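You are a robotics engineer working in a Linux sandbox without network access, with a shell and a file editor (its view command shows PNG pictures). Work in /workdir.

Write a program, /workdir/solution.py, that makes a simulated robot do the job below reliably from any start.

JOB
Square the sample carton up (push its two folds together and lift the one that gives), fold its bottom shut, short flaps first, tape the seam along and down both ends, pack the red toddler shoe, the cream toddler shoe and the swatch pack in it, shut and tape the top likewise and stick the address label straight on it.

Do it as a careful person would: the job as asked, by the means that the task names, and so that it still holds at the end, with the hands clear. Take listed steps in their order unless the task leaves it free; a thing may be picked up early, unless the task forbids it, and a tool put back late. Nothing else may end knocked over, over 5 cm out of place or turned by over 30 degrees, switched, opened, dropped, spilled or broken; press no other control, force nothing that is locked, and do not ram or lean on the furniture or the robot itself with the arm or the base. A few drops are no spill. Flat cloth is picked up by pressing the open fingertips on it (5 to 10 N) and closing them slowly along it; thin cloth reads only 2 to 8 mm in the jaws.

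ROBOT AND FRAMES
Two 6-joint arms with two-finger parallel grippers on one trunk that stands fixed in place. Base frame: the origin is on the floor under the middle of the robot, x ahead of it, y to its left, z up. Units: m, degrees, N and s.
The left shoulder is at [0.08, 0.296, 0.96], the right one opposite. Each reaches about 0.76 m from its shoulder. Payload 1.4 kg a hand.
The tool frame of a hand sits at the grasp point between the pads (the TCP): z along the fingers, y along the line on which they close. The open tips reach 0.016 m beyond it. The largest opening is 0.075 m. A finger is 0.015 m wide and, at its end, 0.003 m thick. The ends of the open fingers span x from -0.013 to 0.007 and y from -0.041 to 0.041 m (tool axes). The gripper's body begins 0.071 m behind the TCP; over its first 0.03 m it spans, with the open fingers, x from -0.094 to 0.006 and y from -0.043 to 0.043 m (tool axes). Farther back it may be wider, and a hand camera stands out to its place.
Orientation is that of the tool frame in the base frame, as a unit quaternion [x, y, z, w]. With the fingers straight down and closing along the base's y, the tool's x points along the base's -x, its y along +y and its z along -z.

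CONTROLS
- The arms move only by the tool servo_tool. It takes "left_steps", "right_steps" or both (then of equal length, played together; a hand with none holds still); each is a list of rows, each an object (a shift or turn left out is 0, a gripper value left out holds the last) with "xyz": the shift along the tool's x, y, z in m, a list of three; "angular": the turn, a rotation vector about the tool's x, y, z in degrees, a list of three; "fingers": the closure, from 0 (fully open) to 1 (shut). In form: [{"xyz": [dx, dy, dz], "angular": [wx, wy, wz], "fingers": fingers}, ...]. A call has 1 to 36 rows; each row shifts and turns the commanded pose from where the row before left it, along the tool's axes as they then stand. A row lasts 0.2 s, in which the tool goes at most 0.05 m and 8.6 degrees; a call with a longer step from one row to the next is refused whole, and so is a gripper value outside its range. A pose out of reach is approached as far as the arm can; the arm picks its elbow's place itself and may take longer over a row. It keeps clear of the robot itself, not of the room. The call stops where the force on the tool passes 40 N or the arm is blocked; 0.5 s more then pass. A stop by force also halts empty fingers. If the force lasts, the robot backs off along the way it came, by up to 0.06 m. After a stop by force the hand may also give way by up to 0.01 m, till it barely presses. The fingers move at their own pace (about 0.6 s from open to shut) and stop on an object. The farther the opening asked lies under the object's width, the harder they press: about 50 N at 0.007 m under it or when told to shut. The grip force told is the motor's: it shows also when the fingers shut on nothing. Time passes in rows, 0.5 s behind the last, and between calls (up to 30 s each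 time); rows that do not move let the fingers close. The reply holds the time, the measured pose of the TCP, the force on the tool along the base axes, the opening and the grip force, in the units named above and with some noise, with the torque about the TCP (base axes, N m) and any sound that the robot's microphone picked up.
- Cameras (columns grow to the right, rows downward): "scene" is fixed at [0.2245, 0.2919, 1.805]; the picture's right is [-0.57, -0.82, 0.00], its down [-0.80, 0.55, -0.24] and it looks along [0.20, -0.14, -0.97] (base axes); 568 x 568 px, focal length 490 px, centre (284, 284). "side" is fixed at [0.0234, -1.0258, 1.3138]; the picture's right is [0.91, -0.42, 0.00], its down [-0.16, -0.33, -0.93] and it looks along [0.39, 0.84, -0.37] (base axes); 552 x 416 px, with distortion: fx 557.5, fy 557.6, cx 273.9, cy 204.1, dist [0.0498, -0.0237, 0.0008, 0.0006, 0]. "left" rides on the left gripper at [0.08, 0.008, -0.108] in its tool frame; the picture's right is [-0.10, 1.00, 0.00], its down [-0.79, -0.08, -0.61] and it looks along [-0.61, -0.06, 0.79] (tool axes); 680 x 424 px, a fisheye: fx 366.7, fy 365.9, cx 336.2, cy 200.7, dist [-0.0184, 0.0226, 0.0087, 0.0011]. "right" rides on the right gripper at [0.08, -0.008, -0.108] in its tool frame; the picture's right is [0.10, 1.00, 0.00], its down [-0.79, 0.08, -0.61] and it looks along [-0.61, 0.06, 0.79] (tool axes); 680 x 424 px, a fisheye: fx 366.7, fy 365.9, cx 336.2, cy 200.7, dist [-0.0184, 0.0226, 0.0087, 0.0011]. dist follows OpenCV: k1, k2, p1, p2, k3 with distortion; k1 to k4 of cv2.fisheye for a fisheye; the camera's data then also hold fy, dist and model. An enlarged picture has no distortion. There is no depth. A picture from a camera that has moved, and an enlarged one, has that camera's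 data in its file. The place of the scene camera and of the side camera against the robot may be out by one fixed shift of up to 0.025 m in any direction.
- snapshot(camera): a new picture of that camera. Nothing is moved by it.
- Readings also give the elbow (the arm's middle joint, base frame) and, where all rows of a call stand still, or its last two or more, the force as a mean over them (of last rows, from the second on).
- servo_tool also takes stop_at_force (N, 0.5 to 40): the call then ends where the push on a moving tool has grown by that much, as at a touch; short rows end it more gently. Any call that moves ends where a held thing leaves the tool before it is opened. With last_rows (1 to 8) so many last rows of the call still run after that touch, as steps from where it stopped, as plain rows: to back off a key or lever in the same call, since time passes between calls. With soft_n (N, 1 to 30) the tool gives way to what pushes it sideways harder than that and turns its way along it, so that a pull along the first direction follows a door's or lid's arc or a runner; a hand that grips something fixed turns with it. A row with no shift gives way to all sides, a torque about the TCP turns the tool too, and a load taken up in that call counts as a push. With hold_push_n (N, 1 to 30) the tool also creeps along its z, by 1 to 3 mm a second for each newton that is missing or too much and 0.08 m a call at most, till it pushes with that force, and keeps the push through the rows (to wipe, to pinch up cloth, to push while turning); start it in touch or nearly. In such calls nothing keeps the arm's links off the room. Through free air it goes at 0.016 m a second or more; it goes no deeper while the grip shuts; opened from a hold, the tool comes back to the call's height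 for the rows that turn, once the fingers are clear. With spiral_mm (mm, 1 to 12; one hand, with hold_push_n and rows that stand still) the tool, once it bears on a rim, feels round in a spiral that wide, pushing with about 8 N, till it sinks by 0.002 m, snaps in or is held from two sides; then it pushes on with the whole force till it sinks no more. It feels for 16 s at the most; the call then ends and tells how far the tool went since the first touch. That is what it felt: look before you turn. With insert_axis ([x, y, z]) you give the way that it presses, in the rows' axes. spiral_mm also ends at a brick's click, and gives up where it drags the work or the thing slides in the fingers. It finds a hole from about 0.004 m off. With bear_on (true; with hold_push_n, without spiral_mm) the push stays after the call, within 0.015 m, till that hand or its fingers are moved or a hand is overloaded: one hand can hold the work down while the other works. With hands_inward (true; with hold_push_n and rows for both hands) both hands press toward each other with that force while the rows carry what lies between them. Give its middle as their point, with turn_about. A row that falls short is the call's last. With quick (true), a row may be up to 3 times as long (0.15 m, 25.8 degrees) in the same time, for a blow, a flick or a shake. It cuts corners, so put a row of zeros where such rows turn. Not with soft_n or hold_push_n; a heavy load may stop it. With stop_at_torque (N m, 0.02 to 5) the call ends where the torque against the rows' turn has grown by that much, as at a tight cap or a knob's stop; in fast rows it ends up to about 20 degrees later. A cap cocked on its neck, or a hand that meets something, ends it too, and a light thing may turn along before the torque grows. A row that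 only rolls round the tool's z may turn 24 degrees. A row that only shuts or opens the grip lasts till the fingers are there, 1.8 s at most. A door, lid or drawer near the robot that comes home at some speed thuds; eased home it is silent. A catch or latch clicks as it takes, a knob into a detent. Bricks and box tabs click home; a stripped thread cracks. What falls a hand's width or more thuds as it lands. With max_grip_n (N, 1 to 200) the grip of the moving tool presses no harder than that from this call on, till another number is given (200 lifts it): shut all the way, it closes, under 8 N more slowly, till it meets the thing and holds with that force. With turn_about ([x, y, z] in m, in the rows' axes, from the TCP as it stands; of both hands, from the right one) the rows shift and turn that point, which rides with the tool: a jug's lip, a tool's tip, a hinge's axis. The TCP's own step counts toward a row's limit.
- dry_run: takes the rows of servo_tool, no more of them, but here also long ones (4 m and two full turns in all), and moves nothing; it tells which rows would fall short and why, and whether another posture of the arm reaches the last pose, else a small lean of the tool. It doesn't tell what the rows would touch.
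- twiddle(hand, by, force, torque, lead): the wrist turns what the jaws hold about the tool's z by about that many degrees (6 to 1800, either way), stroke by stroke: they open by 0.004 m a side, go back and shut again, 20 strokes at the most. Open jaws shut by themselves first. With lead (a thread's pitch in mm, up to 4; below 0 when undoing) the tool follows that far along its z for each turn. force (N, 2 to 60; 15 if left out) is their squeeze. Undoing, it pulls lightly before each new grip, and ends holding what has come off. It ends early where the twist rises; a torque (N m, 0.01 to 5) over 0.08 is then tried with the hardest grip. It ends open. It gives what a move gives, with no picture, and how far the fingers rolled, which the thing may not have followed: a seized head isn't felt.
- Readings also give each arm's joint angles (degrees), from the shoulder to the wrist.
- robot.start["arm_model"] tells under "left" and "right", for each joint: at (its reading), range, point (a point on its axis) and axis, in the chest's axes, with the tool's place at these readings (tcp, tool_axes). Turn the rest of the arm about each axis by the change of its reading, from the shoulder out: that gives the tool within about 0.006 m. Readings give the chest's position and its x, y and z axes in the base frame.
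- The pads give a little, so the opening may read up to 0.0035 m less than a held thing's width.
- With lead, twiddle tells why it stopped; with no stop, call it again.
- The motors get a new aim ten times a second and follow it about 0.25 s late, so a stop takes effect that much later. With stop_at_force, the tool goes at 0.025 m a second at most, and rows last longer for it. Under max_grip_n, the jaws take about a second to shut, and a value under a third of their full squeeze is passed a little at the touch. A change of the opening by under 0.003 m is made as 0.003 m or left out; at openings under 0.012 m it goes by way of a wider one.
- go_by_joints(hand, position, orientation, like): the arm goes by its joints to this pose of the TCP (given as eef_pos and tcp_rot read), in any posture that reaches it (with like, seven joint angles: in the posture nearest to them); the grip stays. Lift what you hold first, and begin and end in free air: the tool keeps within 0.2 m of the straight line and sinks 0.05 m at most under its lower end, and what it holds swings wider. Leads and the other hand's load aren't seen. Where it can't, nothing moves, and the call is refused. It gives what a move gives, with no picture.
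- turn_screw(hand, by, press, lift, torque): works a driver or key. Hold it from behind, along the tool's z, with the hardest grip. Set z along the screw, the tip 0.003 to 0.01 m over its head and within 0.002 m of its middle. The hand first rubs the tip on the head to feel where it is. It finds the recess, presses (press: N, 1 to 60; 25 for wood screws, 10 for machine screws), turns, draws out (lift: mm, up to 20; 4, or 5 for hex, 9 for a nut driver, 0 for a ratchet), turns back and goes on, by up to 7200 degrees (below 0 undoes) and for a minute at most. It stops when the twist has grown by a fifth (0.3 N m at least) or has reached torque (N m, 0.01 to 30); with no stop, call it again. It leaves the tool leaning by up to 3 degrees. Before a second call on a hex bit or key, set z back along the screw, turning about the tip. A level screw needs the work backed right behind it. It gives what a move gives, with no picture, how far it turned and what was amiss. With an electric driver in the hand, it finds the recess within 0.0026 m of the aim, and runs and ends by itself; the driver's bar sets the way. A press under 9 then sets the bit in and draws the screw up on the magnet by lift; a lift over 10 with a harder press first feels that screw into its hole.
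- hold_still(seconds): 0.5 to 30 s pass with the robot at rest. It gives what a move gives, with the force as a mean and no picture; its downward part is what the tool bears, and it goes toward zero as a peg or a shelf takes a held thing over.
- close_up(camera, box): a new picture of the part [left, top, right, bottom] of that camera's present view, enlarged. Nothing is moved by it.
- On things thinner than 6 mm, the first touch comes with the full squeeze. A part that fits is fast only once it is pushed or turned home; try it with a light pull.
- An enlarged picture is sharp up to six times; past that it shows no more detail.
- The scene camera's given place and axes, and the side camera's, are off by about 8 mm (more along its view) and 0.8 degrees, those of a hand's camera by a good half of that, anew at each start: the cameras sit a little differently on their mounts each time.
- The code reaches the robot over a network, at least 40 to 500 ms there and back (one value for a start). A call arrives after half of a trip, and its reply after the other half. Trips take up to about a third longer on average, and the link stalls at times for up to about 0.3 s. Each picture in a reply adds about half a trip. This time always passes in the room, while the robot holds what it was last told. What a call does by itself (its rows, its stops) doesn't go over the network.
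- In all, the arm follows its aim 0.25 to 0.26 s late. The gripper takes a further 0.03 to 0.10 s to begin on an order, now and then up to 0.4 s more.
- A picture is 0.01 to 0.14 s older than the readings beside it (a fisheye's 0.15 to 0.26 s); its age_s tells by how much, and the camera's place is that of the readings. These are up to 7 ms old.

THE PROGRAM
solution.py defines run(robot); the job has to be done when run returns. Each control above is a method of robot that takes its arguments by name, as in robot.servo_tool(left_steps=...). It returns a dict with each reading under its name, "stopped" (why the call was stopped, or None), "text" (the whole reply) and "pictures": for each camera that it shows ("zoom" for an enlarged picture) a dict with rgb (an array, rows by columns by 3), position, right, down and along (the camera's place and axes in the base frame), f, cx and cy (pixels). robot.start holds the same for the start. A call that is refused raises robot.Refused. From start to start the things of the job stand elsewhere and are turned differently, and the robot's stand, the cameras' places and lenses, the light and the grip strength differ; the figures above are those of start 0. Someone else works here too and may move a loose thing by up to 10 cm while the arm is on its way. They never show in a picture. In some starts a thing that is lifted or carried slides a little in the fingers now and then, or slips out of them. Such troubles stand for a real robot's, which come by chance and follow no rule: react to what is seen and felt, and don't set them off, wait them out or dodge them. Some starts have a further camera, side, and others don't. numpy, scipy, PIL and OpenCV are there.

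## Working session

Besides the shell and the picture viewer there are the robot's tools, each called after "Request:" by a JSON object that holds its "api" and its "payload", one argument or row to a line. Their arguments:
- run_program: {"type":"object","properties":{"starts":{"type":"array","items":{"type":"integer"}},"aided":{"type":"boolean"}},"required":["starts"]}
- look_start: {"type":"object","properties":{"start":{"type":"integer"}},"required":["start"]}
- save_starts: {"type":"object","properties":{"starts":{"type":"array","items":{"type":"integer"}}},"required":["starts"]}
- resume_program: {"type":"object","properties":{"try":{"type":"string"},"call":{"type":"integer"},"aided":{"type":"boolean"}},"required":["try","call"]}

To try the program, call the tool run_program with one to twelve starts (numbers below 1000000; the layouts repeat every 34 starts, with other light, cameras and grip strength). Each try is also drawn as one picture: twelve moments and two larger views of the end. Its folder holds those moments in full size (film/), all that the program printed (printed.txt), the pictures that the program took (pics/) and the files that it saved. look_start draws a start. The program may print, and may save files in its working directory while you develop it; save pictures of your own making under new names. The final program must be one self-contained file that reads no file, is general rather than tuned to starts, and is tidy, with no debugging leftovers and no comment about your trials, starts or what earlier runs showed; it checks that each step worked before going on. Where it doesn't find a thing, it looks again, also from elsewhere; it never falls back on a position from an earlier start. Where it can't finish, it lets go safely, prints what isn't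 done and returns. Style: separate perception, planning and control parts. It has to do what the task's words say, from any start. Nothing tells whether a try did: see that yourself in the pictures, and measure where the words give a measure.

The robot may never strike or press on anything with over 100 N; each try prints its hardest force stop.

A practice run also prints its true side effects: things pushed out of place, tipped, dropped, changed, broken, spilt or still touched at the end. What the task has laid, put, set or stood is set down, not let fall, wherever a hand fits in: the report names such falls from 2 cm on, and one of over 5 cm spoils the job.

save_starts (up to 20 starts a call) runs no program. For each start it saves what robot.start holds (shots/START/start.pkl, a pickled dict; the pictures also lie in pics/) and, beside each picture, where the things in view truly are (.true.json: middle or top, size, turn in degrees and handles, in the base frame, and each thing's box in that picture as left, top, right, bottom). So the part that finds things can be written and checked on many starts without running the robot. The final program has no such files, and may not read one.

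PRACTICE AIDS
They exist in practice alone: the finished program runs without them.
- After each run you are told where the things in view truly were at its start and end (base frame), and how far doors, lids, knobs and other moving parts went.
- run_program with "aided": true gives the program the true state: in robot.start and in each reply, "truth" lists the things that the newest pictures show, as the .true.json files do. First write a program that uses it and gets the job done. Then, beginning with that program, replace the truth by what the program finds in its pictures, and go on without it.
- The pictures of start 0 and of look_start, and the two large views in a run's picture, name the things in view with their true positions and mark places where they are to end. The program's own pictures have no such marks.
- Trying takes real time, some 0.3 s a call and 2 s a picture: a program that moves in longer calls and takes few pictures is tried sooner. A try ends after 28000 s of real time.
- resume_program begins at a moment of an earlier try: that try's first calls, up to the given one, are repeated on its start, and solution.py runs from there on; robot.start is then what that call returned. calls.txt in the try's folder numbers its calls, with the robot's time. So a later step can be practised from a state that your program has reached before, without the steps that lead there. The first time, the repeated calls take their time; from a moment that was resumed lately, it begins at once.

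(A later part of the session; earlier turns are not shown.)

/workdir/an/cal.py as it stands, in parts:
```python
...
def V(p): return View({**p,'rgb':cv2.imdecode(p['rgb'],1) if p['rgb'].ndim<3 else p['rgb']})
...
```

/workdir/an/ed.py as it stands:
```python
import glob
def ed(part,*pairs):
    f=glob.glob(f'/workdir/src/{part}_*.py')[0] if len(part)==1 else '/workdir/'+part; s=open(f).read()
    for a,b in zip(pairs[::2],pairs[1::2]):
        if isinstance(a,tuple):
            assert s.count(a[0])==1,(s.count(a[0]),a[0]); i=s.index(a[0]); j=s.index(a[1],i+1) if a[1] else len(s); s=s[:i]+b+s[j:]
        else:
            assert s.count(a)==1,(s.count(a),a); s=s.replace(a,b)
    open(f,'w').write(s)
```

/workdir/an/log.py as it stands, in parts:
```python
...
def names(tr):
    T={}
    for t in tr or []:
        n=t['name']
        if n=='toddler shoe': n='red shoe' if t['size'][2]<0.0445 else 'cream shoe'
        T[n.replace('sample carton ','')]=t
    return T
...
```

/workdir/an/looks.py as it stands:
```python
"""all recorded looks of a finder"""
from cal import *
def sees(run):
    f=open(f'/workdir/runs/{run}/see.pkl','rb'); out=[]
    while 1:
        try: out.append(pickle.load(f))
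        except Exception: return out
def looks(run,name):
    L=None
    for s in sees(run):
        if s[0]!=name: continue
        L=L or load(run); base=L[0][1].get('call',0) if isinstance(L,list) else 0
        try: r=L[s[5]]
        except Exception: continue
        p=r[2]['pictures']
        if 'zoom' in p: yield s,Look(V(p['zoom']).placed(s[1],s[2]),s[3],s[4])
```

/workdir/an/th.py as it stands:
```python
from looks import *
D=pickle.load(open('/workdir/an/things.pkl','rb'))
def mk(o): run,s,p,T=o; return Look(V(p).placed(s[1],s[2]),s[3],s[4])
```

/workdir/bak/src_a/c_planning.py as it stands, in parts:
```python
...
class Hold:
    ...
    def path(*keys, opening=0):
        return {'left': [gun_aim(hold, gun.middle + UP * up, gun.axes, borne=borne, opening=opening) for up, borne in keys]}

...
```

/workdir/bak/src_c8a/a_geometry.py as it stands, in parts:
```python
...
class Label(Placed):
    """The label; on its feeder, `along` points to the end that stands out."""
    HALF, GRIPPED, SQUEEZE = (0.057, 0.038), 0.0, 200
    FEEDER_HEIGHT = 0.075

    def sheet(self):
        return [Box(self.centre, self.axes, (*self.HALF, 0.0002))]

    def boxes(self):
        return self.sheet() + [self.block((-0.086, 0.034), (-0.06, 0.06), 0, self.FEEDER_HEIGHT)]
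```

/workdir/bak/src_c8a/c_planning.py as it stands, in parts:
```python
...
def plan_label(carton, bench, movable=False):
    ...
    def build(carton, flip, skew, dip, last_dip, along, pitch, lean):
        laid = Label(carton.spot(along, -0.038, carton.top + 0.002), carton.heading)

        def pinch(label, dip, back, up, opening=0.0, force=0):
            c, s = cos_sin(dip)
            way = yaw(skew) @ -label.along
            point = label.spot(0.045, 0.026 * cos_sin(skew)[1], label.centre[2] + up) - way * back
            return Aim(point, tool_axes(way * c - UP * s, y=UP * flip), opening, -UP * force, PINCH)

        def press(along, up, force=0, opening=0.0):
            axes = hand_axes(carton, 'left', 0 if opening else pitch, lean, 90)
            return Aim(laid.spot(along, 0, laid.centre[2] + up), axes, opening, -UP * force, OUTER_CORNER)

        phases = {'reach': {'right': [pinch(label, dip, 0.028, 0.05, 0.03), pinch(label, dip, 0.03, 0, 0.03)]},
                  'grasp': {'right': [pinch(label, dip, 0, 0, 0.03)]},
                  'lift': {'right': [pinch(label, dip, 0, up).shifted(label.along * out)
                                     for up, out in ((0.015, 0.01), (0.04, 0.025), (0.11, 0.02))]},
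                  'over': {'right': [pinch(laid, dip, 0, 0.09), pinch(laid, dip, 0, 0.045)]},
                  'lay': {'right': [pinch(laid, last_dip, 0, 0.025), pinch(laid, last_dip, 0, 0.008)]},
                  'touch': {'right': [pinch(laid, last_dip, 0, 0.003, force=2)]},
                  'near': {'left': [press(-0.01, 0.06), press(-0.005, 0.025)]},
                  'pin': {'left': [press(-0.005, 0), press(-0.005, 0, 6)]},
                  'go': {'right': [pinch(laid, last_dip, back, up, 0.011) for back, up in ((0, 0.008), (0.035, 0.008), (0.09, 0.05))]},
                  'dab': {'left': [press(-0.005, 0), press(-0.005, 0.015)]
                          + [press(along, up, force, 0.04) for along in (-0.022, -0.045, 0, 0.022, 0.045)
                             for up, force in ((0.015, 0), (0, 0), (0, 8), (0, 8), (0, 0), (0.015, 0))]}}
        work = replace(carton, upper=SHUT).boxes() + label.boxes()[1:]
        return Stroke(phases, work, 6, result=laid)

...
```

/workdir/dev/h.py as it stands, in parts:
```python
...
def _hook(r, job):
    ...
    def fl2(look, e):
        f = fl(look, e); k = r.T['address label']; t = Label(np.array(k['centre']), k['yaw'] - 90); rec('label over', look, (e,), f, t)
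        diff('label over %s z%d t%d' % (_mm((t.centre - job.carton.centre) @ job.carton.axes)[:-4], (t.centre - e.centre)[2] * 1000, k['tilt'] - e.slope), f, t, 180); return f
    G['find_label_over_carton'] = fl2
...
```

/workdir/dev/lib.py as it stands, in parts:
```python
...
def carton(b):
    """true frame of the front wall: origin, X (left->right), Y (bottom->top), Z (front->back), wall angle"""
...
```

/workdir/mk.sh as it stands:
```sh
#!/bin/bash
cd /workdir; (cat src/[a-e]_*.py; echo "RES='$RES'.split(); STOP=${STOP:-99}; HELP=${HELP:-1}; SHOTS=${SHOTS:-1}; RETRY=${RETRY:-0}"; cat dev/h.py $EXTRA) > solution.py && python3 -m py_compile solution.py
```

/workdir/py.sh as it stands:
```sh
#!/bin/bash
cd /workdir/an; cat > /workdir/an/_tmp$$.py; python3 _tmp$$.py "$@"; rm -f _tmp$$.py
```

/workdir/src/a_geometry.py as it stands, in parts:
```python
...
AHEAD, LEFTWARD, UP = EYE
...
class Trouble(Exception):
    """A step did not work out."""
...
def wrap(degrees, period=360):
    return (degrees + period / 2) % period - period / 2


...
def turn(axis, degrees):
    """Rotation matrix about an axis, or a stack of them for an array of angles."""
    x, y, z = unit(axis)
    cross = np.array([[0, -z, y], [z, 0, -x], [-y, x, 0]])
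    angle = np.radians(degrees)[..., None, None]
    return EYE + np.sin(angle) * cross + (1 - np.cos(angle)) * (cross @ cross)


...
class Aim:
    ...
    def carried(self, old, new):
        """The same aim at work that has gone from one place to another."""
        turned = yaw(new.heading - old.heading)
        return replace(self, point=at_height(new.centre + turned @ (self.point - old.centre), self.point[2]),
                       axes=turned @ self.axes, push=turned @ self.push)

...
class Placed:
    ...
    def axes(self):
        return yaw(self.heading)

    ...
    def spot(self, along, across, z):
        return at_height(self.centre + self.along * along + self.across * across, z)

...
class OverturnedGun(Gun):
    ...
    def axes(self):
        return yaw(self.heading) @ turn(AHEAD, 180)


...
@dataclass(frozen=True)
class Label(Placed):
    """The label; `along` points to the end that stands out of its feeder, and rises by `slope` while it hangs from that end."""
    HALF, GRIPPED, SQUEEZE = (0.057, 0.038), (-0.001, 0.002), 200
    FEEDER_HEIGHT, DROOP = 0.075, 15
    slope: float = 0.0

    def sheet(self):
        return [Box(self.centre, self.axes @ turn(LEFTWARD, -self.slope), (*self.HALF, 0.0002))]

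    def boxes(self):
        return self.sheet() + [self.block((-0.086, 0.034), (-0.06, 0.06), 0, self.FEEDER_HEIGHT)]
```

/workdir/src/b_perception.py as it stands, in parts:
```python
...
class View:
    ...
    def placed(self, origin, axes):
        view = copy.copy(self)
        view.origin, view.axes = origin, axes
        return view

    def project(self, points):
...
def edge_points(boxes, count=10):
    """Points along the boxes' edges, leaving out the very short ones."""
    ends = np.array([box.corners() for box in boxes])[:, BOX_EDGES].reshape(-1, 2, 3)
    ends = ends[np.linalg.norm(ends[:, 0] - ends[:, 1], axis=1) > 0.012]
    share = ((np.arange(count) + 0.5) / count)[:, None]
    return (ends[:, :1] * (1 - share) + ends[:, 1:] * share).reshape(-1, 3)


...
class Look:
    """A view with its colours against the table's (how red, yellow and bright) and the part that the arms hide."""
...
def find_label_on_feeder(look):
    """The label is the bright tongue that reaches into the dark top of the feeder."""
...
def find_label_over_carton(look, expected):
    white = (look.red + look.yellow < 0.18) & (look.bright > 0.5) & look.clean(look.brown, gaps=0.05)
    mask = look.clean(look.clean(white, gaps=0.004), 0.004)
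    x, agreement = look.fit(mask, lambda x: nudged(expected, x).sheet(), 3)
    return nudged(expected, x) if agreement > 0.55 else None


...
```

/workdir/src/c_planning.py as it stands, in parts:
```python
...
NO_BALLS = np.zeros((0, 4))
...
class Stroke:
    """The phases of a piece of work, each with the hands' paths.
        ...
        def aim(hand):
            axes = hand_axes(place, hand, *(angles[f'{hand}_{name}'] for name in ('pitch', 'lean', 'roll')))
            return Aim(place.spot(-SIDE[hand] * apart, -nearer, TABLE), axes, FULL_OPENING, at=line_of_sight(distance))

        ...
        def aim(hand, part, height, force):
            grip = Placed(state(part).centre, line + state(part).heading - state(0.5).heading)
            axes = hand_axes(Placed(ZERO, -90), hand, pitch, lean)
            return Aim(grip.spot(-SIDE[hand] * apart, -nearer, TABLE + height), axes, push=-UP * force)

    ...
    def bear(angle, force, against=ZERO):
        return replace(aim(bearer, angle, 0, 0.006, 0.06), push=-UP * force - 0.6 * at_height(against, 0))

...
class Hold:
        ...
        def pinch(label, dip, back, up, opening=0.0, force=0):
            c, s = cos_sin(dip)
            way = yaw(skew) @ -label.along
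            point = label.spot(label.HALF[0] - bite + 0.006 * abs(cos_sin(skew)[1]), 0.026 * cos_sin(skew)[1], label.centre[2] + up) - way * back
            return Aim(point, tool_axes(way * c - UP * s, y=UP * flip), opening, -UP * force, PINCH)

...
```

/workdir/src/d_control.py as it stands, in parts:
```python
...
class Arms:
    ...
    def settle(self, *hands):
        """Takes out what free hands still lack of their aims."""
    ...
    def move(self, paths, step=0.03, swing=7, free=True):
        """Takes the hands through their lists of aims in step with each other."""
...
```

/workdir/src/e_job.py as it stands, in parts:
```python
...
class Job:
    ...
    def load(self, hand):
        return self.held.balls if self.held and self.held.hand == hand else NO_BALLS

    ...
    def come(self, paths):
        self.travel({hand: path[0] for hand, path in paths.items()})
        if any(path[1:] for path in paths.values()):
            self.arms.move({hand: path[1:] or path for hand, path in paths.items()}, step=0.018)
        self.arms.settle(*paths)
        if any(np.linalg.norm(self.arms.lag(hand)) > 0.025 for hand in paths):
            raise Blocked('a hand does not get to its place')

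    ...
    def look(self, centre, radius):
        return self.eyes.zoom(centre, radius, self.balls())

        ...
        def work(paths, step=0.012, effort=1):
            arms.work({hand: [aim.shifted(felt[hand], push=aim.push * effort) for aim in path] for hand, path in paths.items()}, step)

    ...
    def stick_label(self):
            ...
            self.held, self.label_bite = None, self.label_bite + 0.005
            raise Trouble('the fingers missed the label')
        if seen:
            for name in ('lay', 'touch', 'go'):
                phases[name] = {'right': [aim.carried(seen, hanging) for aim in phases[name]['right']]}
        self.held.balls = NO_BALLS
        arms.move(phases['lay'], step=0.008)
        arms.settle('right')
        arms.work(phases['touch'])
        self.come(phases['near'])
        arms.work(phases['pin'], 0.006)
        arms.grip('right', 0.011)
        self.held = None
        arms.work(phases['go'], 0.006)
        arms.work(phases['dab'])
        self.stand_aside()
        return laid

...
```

```bash
cd /workdir && ./py.sh <<'E'
from ed import ed
ed('c',"TABLE + 0.07), 0) for out","TABLE + 0.07), 0.008) for out")
E
sed -n '/^def long_flap_aim/,/^class Hold/p' src/c_planning.py; for d in runs/059_* runs/060_* runs/062_*; do grep -E "TAKE OVER|fold.YIELD" $d/trace.txt | head -2 | sed -E 's/.*(TAKE OVER|YIELD) +([lr]\[[^]]*\]).* c\[([-0-9]+) [^]]*\] h(-?[0-9]+).* t:[^,]*,[^,]*,([^ ]*).*/\2 x\3 h\4 \5/' | tr '\n' ' ' | sed "s/^/${d:6:2}:${d:14} /; s/$/\n/"; done
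```

```text
def long_flap_aim(carton, hand, pitch, lean, along, angle, force, gap=0.006, radius=0.065):
    """The left hand works the near long flap and the right hand the far one."""
    point, folding = carton.on_flap(-SIDE[hand] * carton.across, angle, radius, gap)
    axes = hand_axes(carton, hand, pitch - angle / 12, lean, 90)
    rest = carton.upper[of_hand(hand, 1, 2)]
    force = np.clip(0.17 * (angle - rest), 0, force) if rest else force
    return Aim(point - SIDE[hand] * carton.along * along, axes, push=folding * force)


def plan_long_flaps(carton, bench, movable=False):
    """Both long flaps are folded at once, over short flaps that stay down."""
    def build(carton, left_pitch, right_pitch, left_lean, right_lean, along):
        def aim(hand, *key):
            return long_flap_aim(carton, hand, *of_hand(hand, (left_pitch, left_lean), (right_pitch, right_lean)), along, *key)

        phases = {'come': both(aim, (0, 0, 0.03, 0.1), (0, 0, 0.025, 0.062)),
                  'work': both(aim, *LONG_FLAP_FORCES),
                  'ease': both(aim, (75, 2), (50, 0), (30, 0)),
                  'go': both(aim, (20, 0, 0.01, 0.085))}
        return Stroke(phases, result=replace(carton, upper=SPRUNG))

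    return tune(build, carton, bench, movable, along=(0, 0, 0.012, 2), **{**LONG_FLAP_POSTURES, 'right_pitch': (0, 12, 28, 2)})


def second_flap_stroke(carton, left_pitch, right_pitch, left_lean, right_lean):
    """One hand bears on the long flap that is further down, which keeps the carton still while the other hand folds the second."""
    _, near, far = carton.upper
    (bearer, folder), first = ('left', 'right') if near > far else ('right', 'left'), max(near, far)

    def aim(hand, *key):
        posture = of_hand(hand, (left_pitch, left_lean), (right_pitch, right_lean))
        return long_flap_aim(carton, hand, *posture, 0.035 if hand == bearer else -0.005, *key)

    def bear(angle, force, against=ZERO):
        return replace(aim(bearer, angle, 0, 0.006, 0.06), push=-UP * force - 0.6 * at_height(against, 0))

    folding = [aim(folder, *key) for key in LONG_FLAP_FORCES]
    phases = {'come over': {bearer: [bear(first - 8, 0).shifted(UP * up) for up in (0.05, 0.02)]},
              'press': {bearer: [bear(first, 0), bear(61, 10), bear(75, 11), bear(90, 18)]},
              'come round': {folder: [aim(folder, 0, 0, 0.03, 0.1), aim(folder, 0, 0, 0.025, 0.062)]},
              'fold': {folder: folding, bearer: [bear(90, 18, aim.push) for aim in folding]},
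              'ease': both(aim, (90, 6), (75, 2), (50, 0), (30, 0)),
              'go': both(aim, (20, 0, 0.01, 0.085))}
    sweep = [box for angle in (30, 50, 70) for box in replace(carton, upper=(90, *of_hand(folder, (angle, 90), (90, angle)))).boxes()
             if box.centre[2] > carton.top]
    return Stroke(phases, gaps=gap_to_boxes(balls_at(bearer, phases['press'][bearer][-1:]), sweep), result=replace(carton, upper=SPRUNG))


def plan_second_flap(carton, bench, movable=False):
    return tune(second_flap_stroke, carton, bench, movable, **LONG_FLAP_POSTURES)


def astride_aim(carton, hand, lean, along, angle, press=0.0, hold=0.0, gap=0.0, back=0.0):
    """The lower fingertip stays on one spot of the short flap and the upper pad on the far flap's edge, for neither slides."""
    depth = 0.0565
    tip = carton.spot(0, WIDTH / 2 - 0.0355, carton.rim - 0.003)
    edge, folding = carton.on_flap(carton.across, angle, FLAP, 0)
    span = math.sqrt(np.sum((edge - tip) ** 2) - depth ** 2)
    pitch = heading_of(((edge - tip)[2], (tip - edge) @ carton.across)) + heading_of((depth, span))
    axes, down = hand_axes(carton, hand, pitch, lean, 90), turn(carton.along, pitch) @ -UP
    opening = min(span - 0.002 + gap, FULL_OPENING)
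    upper = LEFTWARD * np.sign(axes[2, 1]) * opening / 2
    push = -UP * np.interp(angle, (30, 60), (6, 4.5)) - carton.across * np.interp(angle, (0, 10, 18, 32), (0, 1.6, 1.6, 0.3))
    return Aim(edge - folding * gap - SIDE[hand] * carton.along * along - axes[:, 2] * back, axes, opening, push * press,
               OUTER_CORNER + upper - axes.T @ down * depth, -hold, OUTER_CORNER - upper)


def plan_straddle(carton, bench, movable=False):
    """For short flaps that spring up: the lower fingertips hold them down while the closing jaws fold the far flap over them.
    Then the right hand takes that flap over, and the left one folds the near flap."""
    def build(carton, last, lean, along, **postures):
        def astride(hand, *key):
            return astride_aim(carton, hand, lean, along, *key)

        def away(hand):
            out = astride(hand, last, 0, 0, 0.008, 0.075)
            return [astride(hand, last, 0, 0, 0.008, 0.004), out, out.shifted(UP * 0.05)]

        second = second_flap_stroke(replace(carton, upper=(90, 0, last)), **postures)
        press = second.phases.pop('press')['right']
        phases = {'come': both(astride, (0, 0, 0, 0.04, 0.095), (0, 0, 0, 0.033, 0.055)),
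                  'hold': both(astride, (0, 0, 0, 0.01, 0.03), (0, 0, 4, 0.003)),
                  'work': both(astride, *[(angle, min(angle / 10, 1), 4) for angle in np.linspace(0, last, 12)]),
                  'leave': {'left': [astride('left', last, 1.9, 4)], 'right': away('right')},
                  'come over': second.phases.pop('come over'),
                  'take over': {'right': press[:2]},
                  'yield': {'left': away('left')},
                  'press': {'right': press[2:]},
                  **second.phases}
        bodies = np.array([balls_at(hand, path[-1:])[0, len(FINGER_BALLS):] for hand, path in phases['work'].items()])
        return replace(second, phases=phases, gaps=[*gap_to_boxes(bodies, carton.boxes()) + 0.008, *second.gaps])

    return tune(build, carton, bench, movable, last=(54, 58, 59, 2), lean=(36, 44, 54), along=(0.072, 0.08, 0.088), **LONG_FLAP_POSTURES)


# --- Taping ---

@dataclass(frozen=True)
class Hold:
59:77 r[0 0 9] x365 h-83 68,-1 l[-1 1 -4] x353 h-81 66,-1 
59:78 r[17 11 22] x384 h-97 -,3 r[17 10 21] x384 h-98 -,3 
59:79 r[-5 -3 2] x392 h-72 60,-1 l[-2 0 -5] x390 h-71 61,-1 
59:80 r[-8 0 7] x335 h-77 63,-1 l[-1 2 -4] x319 h-75 58,-1 
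59:81 r[-4 -1 7] x366 h-72 65,-1 l[-2 0 -4] x353 h-71 62,-1 
59:82 r[-6 -1 2] x424 h-82 61,0 l[-2 0 -4] x424 h-82 62,0 
59:84 r[-9 -3 3] x346 h-78 62,-1 l[0 1 -4] x336 h-78 61,-1 
60:86 r[-6 -1 5] x388 h-80 64,0 l[-1 1 -3] x383 h-79 66,-1 
60:87 r[0 -1 11] x372 h-69 70,-1 l[0 2 -5] x349 h-67 50,-1 
60:90 r[0 2 11] x364 h-90 71,0 l[-1 0 -4] x356 h-88 68,0 
60:91 r[0 1 9] x373 h-78 66,0 l[-2 1 -5] x364 h-77 64,-1 
60:92 r[-3 0 5] x437 h-74 63,-1 l[-2 0 -3] x424 h-74 59,-1 
60:94 r[-5 -2 7] x318 h-83 65,-1 l[-1 -1 -3] x313 h-83 66,-1 
60:95 r[-3 0 6] x376 h-67 61,-1 l[-1 -1 -4] x367 h-65 57,-1 
60:96 r[-9 2 8] x426 h-90 62,-1 l[0 1 -2] x426 h-90 64,-1 
62:100 r[-6 0 9] x372 h-71 66,-1 l[0 0 -2] x352 h-69 60,-1 
62:101 r[1 -1 10] x374 h-72 69,-1 l[0 0 0] x315 h-83 26,-1 
62:102 r[0 1 8] x427 h-72 67,-1 l[-2 0 -3] x410 h-71 61,-1 
62:103 r[-7 0 5] x318 h-77 61,-1 l[-2 -2 -4] x307 h-76 59,-1 
62:78 r[-3 0 6] x329 h-90 63,0 l[-1 0 -2] x321 h-89 63,-1 
62:85 r[-2 -3 9] x416 h-68 71,-1 l[1 -2 -2] x397 h-64 58,-1 
62:88 r[-5 2 8] x382 h-96 62,0 l[-1 -1 -3] x382 h-96 64,0 
62:97 r[-4 1 10] x362 h-72 67,-1 l[2 -1 -3] x346 h-71 57,-1 
```

```bash
cd /workdir && ./py.sh <<'E'
from ed import ed
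ed('c',"bear(61, 10), bear(75, 11)","bear(60, 8), bear(75, 11)")
ed('b',"    globals()['AGR'] = agreement\n","")
E
for d in runs/059_* runs/060_* runs/062_*; do grep "SEE label over" $d/trace.txt | sed -E 's/.*over \[([-0-9]+ [-0-9]+) +z[-0-9]+ t[-0-9]+ (NONE)?.*/\1 \2/' | tr '\n' '>' ; echo -n " | "; done; echo; cat an/fake.py | head -40; cd an; timeout 500 python3 fake.py 21 3 | tail -8
```

```text
12 9 NONE>-4 -31 > |  | 7 -4 NONE>0 -34 > | 12 -6 NONE>6 -39 > | 6 1 NONE>-1 -33 > | 8 -20 NONE>2 -51 > | 13 -14 NONE>7 -45 > |  |  | 9 -11 NONE>-2 -35 > |  |  | 10 0 NONE>1 -34 > | 15 -4 NONE>10 -36 > |  | 9 -10 NONE>2 -41 > | 9 -2 NONE>7 -35 > | 20 -8 NONE>12 -46 > | 4 -11 NONE>-2 -40 > | 6 6 NONE>-7 -29 > | 8 -7 NONE>2 -38 > | 6 -9 NONE>-4 -40 > | 8 -11 NONE>-7 -51 > | 12 -20 NONE>5 -50 > | -4 -18 NONE>0 -48 > |  | 7 -18 NONE>4 -43 > |  |  | 
"""dry check of the job with an ideal robot and ideal sight"""
from pl import *
import pl as PL
m=src('a','b','c','d','e'); from scipy.spatial.transform import Rotation as Rot
def one(n):
    flat,bench=layout(n); cv=lambda o:getattr(m,type(o).__name__)(o.centre,o.heading); out=[]
    class Fake:
        class Refused(Exception): pass
        def __init__(s): s.start=pickle.load(open(f'/workdir/shots/{n}/start.pkl','rb')); s.r=dict(s.start,text='heard rip',stopped=None); s.calls=0
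        def servo_tool(s,**kw):
            for h in SIDE:
                p=np.array(s.r[h+'_eef_pos']); R=Rot.from_quat(s.r[h+'_tcp_rot'])
                for row in kw.get(h+'_steps',[]):
                    p=p+R.apply(row.get('xyz',[0,0,0])); R=R*Rot.from_rotvec(np.radians(row.get('angular',[0,0,0])))
                    if 'fingers' in row: s.r[h+'_grip_width']=(1-row['fingers'])*.075 or {25:.04,200:.02}.get(kw.get('max_grip_n'),0)
                s.r[h+'_eef_pos']=p; s.r[h+'_tcp_rot']=R.as_quat(); s.r[h+'_joint angles']=np.insert(inverse(h,p,R.as_matrix())[0],2,0)
            s.calls+=1; s.r['time']+=.8+.2*len(kw.get('left_steps') or kw['right_steps']); return dict(s.r)
        def hold_still(s,seconds): s.r['time']+=seconds; return dict(s.r)
    r=Fake(); m.JOINT_FRICTION=m.JOINT_FRICTION*0; m.JOINT_STIFFNESS=m.JOINT_STIFFNESS*0+1e3; j=m.Job(r)
    def sc(e,*a): j.carton=e
    j.see_carton=sc; j.see_thing=lambda n,*a:j.bench.things[n]; j.look=lambda *a:None; m.find_label_over_carton=lambda l,e:e; j.hand_view=lambda h:None; m.is_background=lambda v:False; m.find_carton=lambda *a,**k:None; m.taped=lambda *a:[True]*12; j.holds=lambda *a:True; j.long_flap_angles=lambda:j.carton.upper[1:]
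    fr=M.find_route; hd=m.Job.handle
    def h2(s):
        if s.strain>1.1: out.append('[handle %.1f]'%s.strain)
        if 'squeeze' in s.phases and s.result.lying==j.carton.lying:
            w=np.r_[(s.result.centre-j.carton.centre)[:2],s.result.heading-j.carton.heading]; g=np.min([j.bench.room_for(j.carton.moved(*w*k)) for k in np.linspace(0,1,9)],0)
            if g[0]<-.02 or g[1]<-.003: out.append('[room %d %d]'%tuple(g*1000))
        hd(j,s)
    j.handle=h2
    def r2(p):
        s=m.Job.ready(j,p)
        if s.strain>1: out.append('[strain %.1f]'%s.strain)
        return s
    j.ready=r2
    def fr2(*a):
        w=fr(*a)
        if w[1]>.003: out.append('[route %s %d]'%(a[0][0],w[1]*1000))
        z=forward(a[0],w[0])[0][:,2]
        if len(a[4]) and z.max()>max(z[0],z[-1])+.07: out.append('[high %s %.2f]'%(j.held.name[:3],z.max()))
        return w
ERR AttributeError 'NoneType' object has no attribute 'centre' <module>:51 <module>:51 pmap:40 next:873 raise value
```

```bash
cd /workdir && sed -n 41,52p an/fake.py | cut -c1-260; ./py.sh <<'E'
from looks import *
import os
ims=[];E=[]
for d in sorted(glob.glob('../runs/059_*')+glob.glob('../runs/06[02]_*')):
    run=os.path.basename(d); S=[s for s in sees(run) if s[0]=='label over']
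    if len(S)<2: continue
    L=load(run); T={}
    for e in L[-40:]: T.update(names(e[2].get('truth')))
    c=[x for x in sees(run) if x[0]=='carton' and x[7]][-1]
    E.append([round(wrap(s[8][1]['heading']-c[7][1]['heading'],180),1) for s in S[-2:]])
    if len(ims)<10 and '062' in run or run[-2:] in ('95','96'):
        s=S[0]; v=V(L[s[5]][2]['pictures']['zoom']).placed(s[1],s[2]); lk=Look(v,s[3],s[4]); im=v.rgb.copy(); im[lk.hidden]=im[lk.hidden]*.7+(0,0,70)
        for p in v.project(edge_points(Label(**s[6][0][1]).sheet())): cv2.circle(im,tuple(p.astype(int).tolist()),3,(0,255,0),-1)
        ims.append(im)
print(np.array(E).T); sheet(ims,5,(300,300))
E
```

```text
    m.find_route=fr2
    j.stand_aside(swing=70)
    for a in m.SIGHTS: j.come(m.plan_sight(cv(flat),j.bench,*a).phases['come'])
    j.stand_aside(swing=95); j.carton=cv(flat); j.bench=m.Bench(bench.edge,{k:cv(v) for k,v in bench.things.items()}); t0=time.time()
    for i,(name,step) in list(enumerate(j.steps()))[1:]:
        out.append('%d:'%i)
        try: step()
        except m.Trouble as e: out.append('TROUBLE %s'%e); break
    out=[o for o,p in zip(out,out[1:]+[':']) if not(o[-1]==p[-1]==':')]
    return '%d cpu %d calls %d t %d '%(n,time.time()-t0,r.calls,r.r['time'])+' '.join(out)
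pmap(one,[int(a) for a in sys.argv[1:]] or range(34))
[[ 5.9 -3.9 -0.1 -1.5  2.4 -0.2 -4.9  3.4  1.6  1.   1.4 -2.3 -0.6  3.9  1.5  5.1  6.3  1.1  0.2  0.4]
 [ 1.9 -2.9  0.9 -1.5  1.4 -0.2 -6.9  2.4  0.6  1.   1.4 -2.3  0.4  2.9  1.5  6.1  1.3  1.1  4.2  0.4]]
```

View /workdir/pics/a.png

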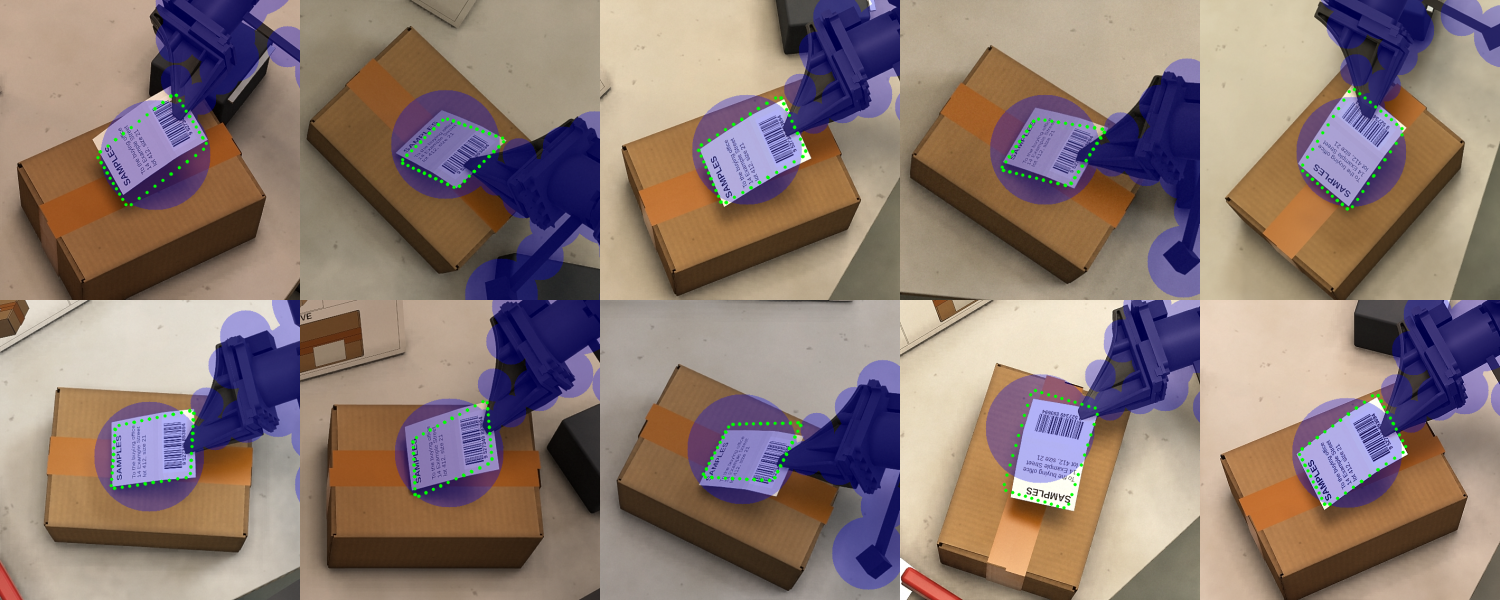

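```bash
cd /workdir && sed -n '/^def plan_label/,$p' src/c_planning.py; ./py.sh <<'E'
from ed import ed
ed('e',"        self.held.balls = NO_BALLS\n        arms.move(phases['lay']","        arms.move(phases['lay']",
"        hanging, laid = stroke.result\n","        (hanging, laid), self.held.balls = stroke.result, NO_BALLS\n")
E
sed -i "s/for k,v in bench.things.items()}); t0=time.time()/for k,v in bench.things.items()}); j.gun_home=j.bench.things['gun']; t0=time.time()/" an/fake.py
cat > an/lab.py <<'E'
from looks import *
import os
for d in sorted(glob.glob('../runs/05[169]_*')+glob.glob('../runs/06[02]_*')):
    run=os.path.basename(d); S=[s for s in sees(run) if s[0]=='label over']
    if len(S)<2: continue
    L=load(run); s=S[-2]; b=s[4]; b=b[~((b[:,3]==.05)&(np.linalg.norm(b[:,:3]-s[6][0][1]['centre'],axis=1)<.08))]
    lk=Look(V(L[s[5]][2]['pictures']['zoom']).placed(s[1],s[2]),s[3],b); e=Label(**s[6][0][1]); f=find_label_over_carton(lk,e); t=s[8][1]
    e2=Label(**S[-1][6][0][1]); f2=S[-1][7] and Label(**S[-1][7][1])
    print(run,f and ('seen',((f.centre-e.centre)@e.axes*1000).round()[:2],round(wrap(f.heading-e.heading),1)),'true h',round(wrap(t['heading']-e.heading,180),1),f2 and ('end',((f2.centre-e2.centre)@e.axes*1000).round()[:2],round(wrap(f2.heading-e2.heading),1)))
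E
cd an; python3 lab.py | sed 's/np.float64//g; s/array//g'
```

```text
def plan_label(carton, bench, bite, movable=False):
    """The right hand pinches `bite` of the label's free end and lays it along the near flap; the left one pins and presses it."""
    label = bench.things['label']

    def build(carton, flip, skew, dip, last_dip, along, pitch, lean):
        laid = Label(carton.spot(along, -0.04, carton.top + 0.002), carton.heading)
        shown = Label(carton.spot(along, -0.01, carton.top + 0.1), carton.heading, dip + Label.DROOP)

        def pinch(label, dip, back, up, opening=0.0, force=0):
            c, s = cos_sin(dip)
            way = yaw(skew) @ -label.along
            point = label.spot(label.HALF[0] - bite + 0.006 * abs(cos_sin(skew)[1]), 0.026 * cos_sin(skew)[1], label.centre[2] + up) - way * back
            return Aim(point, tool_axes(way * c - UP * s, y=UP * flip), opening, -UP * force, PINCH)

        def press(along, up, force=0, opening=0.0):
            axes = hand_axes(carton, 'left', 0 if opening else pitch, lean, 90)
            return Aim(laid.spot(along, 0, laid.centre[2] + up), axes, opening, -UP * force, OUTER_CORNER)

        phases = {'reach': {'right': [pinch(label, dip, 0.028, 0.05, 0.03), pinch(label, dip, 0.03, 0, 0.03)]},
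                  'grasp': {'right': [pinch(label, dip, 0, 0, 0.03)]},
                  'lift': {'right': [pinch(label, dip, 0, up).shifted(label.along * out)
                                     for up, out in ((0.015, 0.01), (0.04, 0.025), (0.11, 0.02))]},
                  'over': {'right': [pinch(shown, dip, 0, 0)]},
                  'lay': {'right': [pinch(laid, dip, 0, 0.08), pinch(laid, dip, 0, 0.045),
                                    pinch(laid, last_dip, 0, 0.025), pinch(laid, last_dip, 0, 0.008)]},
                  'touch': {'right': [pinch(laid, last_dip, 0, 0.003, force=2)]},
                  'near': {'left': [press(-0.01, 0.06), press(-0.005, 0.025)]},
                  'pin': {'left': [press(-0.005, 0), press(-0.005, 0, 6)]},
                  'go': {'right': [pinch(laid, last_dip, back, up, 0.011) for back, up in ((0, 0.008), (0.035, 0.008), (0.09, 0.05))]},
                  'dab': {'left': [press(-0.005, 0), press(-0.005, 0.015)]
                          + [press(along, up, force, 0.04) for along in (-0.022, -0.045, 0, 0.022, 0.045)
                             for up, force in ((0.015, 0), (0, 0), (0, 8), (0, 8), (0, 0), (0.015, 0))]}}
        work = replace(carton, upper=SHUT).boxes() + label.boxes()[1:]
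        hanging = replace(shown, centre=shown.centre + (shown.along - shown.sheet()[0].axes[:, 0]) * 0.045)
        return Stroke(phases, work, 6, result=(hanging, laid))

    return cheapest(tune(partial(build, flip=flip), carton, bench, movable, ['label'], skew=skews, dip=(8, 15, 42, 2), last_dip=(20, 30, 42),
                         along=(-0.01, 0, 0.045), pitch=(0, 10, 30), lean=(15, 35, 45))
                    for flip, skews in ((1, (-90, 0, 40)), (1, (-100, -70, -30)), (-1, (-40, 60, 100))))
051_start68 None true h -0.2 None
051_start71 ('seen', ([-4., 10.]), (-5.1)) true h -4.3 ('end', ([ 3., 10.]), (-3.6))
051_start72 ('seen', ([4., 1.]), (-1.3)) true h -2.0 ('end', ([4., 1.]), (-0.5))
056_start68 ('seen', ([ 2., -1.]), (-0.7)) true h 1.6 ('end', ([5., 1.]), (0.6))
056_start76 ('seen', ([ 0., -2.]), (-1.8)) true h 3.8 ('end', ([10., -7.]), (2.5))
056_start93 ('seen', ([ 4., -1.]), (-1.9)) true h -2.0 ('end', ([ 4., -0.]), (-0.8))
059_start77 ('seen', ([3., 8.]), (-14.7)) true h 5.7 ('end', ([ 4., -3.]), (2.1))
059_start79 ('seen', ([0., 4.]), (-4.2)) true h -3.6 ('end', ([2., 6.]), (-2.4))
059_start80 ('seen', ([5., 5.]), (-0.8)) true h -0.0 ('end', ([ 5., -0.]), (1.3))
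059_start81 ('seen', ([ 0., 17.]), (-3.7)) true h -0.8 ('end', ([4., 9.]), (-0.9))
059_start82 ('seen', ([-5.,  0.]), (-2.1)) true h 2.3 ('end', ([1., 1.]), (1.5))
059_start84 ('seen', ([-1.,  0.]), (-3.0)) true h 0.1 ('end', ([ 1., -1.]), (0.5))
060_start87 ('seen', ([ 1., -3.]), (1.6)) true h -4.9 ('end', ([4., 4.]), (-6.9))
060_start90 ('seen', ([2., 4.]), (-8.7)) true h 3.3 ('end', ([ 3., -1.]), (2.0))
060_start91 ('seen', ([ 6., 10.]), (-1.7)) true h 1.5 ('end', ([7., 6.]), (0.4))
060_start94 ('seen', ([-4., -4.]), (-2.6)) true h 1.0 ('end', ([-5., -7.]), (0.5))
060_start95 ('seen', ([ 5., 16.]), (-4.1)) true h 1.5 ('end', ([7., 8.]), (0.9))
060_start96 ('seen', ([-8.,  3.]), (-5.8)) true h -1.9 ('end', ([-1.,  1.]), (-1.7))
062_start100 ('seen', ([ 2., -2.]), (-0.9)) true h -0.7 ('end', ([-0., -5.]), (0.1))
062_start101 ('seen', ([-4.,  7.]), (-4.4)) true h 3.9 ('end', ([2., 1.]), (2.9))
062_start102 ('seen', ([4., 5.]), (-1.1)) true h 1.3 ('end', ([6., 1.]), (0.8))
062_start103 ('seen', ([0., 4.]), (-0.1)) true h 4.9 ('end', ([-0.,  3.]), (5.4))
062_start78 None true h 6.5 ('end', ([ 1., -5.]), (1.3))
062_start85 ('seen', ([  2., -11.]), (-3.5)) true h 1.7 ('end', ([  6., -11.]), (1.2))
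062_start88 ('seen', ([-5., -4.]), (4.4)) true h 0.0 ('end', ([ 3., -2.]), (2.9))
062_start97 ('seen', ([-3., -1.]), (-0.6)) true h 0.4 ('end', ([-1., -1.]), (0.4))
```

```bash
cd /workdir && grep -n "def carried" -A6 src/a_geometry.py; ./py.sh <<'E'
from ed import ed
ed('e',("        (hanging, laid), self.held.balls","        arms.work(phases['touch'])\n        self.come(phases['near'])"),"""        laid, self.held.balls = stroke.result, NO_BALLS
        if find_label_on_feeder(self.look(self.bench.things['label'].centre, 0.22)):
            self.held, self.label_bite = None, self.label_bite + 0.005
            raise Trouble('the fingers missed the label')
        arms.move(phases['lay'], step=0.008)
        arms.settle('right')
        for _ in range(2):
            seen = find_label_over_carton(self.look(laid.centre, 0.15), laid)
            if not seen or abs(seen.heading - laid.heading) < 1.5:
                break
            for name in ('lay', 'touch', 'go'):
                phases[name] = {'right': [aim.carried(seen, laid) for aim in phases[name]['right']]}
            arms.move({'right': phases['lay']['right'][-1:]}, step=0.004)
""")
ed('c',"""        shown = Label(carton.spot(along, -0.01, carton.top + 0.1), carton.heading, dip + Label.DROOP)
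""","",
"'over': {'right': [pinch(shown, dip, 0, 0)]}","'over': {'right': [pinch(laid, dip, 0, 0.1)]}",
"""        hanging = replace(shown, centre=shown.centre + (shown.along - shown.sheet()[0].axes[:, 0]) * 0.045)
        return Stroke(phases, work, 6, result=(hanging, laid))""","        return Stroke(phases, work, 6, result=laid)")
ed('a','''@dataclass(frozen=True)
class Label(Placed):
    """The label; `along` points to the end that stands out of its feeder, and rises by `slope` while it hangs from that end."""''','''class Label(Placed):
    """The label; `along` points to the end that stands out of its feeder."""''',
"""    FEEDER_HEIGHT, DROOP = 0.075, 15
    slope: float = 0.0
""","    FEEDER_HEIGHT = 0.075\n","self.axes @ turn(LEFTWARD, -self.slope), (*self.HALF","self.axes, (*self.HALF")
E
sed -i "s/k\['tilt'\] - e.slope/k['tilt']/" dev/h.py; cd an; timeout 570 python3 fake.py 21 3 0 1 2 4 5 6 7 8 9 10 11 12 13 14 15 16 17 18| tail -22
```

```text
188:    def carried(self, old, new):
189-        """The same aim at work that has gone from one place to another."""
190-        turned = yaw(new.heading - old.heading)
191-        return replace(self, point=at_height(new.centre + turned @ (self.point - old.centre), self.point[2]),
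192-                       axes=turned @ self.axes, push=turned @ self.push)
193-
194-    def toward(self, goal, share):
ERR AttributeError 'NoneType' object has no attribute 'clean' <module>:51 <module>:51 pmap:40 next:873 raise value
```

```bash
cd /workdir && sed -i "s/m.find_label_over_carton=lambda l,e:e;/m.find_label_over_carton=lambda l,e:e; m.find_label_on_feeder=lambda l:None;/" an/fake.py; cd an; timeout 570 python3 fake.py 21 3 0 1 2 4 5 6 7 8 9 10 | tail -22; cd ..; HELP=0 SHOTS=0 RETRY=1 ./mk.sh; cp -r src bak/src_c14a
```

```text
21 cpu 29 calls 347 t 1218 
3 cpu 33 calls 360 t 1250 
0 cpu 33 calls 345 t 1219 5: [room -28 11] [room -28 19]
1 cpu 28 calls 340 t 1195 15: [high lab 1.06]
2 cpu 41 calls 354 t 1232 3: [strain 1.1] 9: [room -46 28] [room -46 29] [room -32 28]
4 cpu 35 calls 359 t 1246 5: [room -30 76] [room -30 76] 9: [room -48 28] [room -48 28] [room -29 28]
5 cpu 50 calls 345 t 1222 3: [strain 1.0] 5: [room -23 76] [room -23 77] 9: [room -22 60] [room -22 65]
6 cpu 36 calls 353 t 1225 
7 cpu 32 calls 354 t 1240 5: [room -31 115] [room -33 115] [room -25 114] 9: [room -47 92] [room -47 98] [room -43 92]
8 cpu 83 calls 346 t 1233 15: [strain 1.3] [high lab 1.06]
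9 cpu 40 calls 354 t 1241 9: [room -33 35] [room -33 37] [room -20 35] 15: [high lab 1.02]
10 cpu 35 calls 354 t 1237 15: [high lab 1.10]
```

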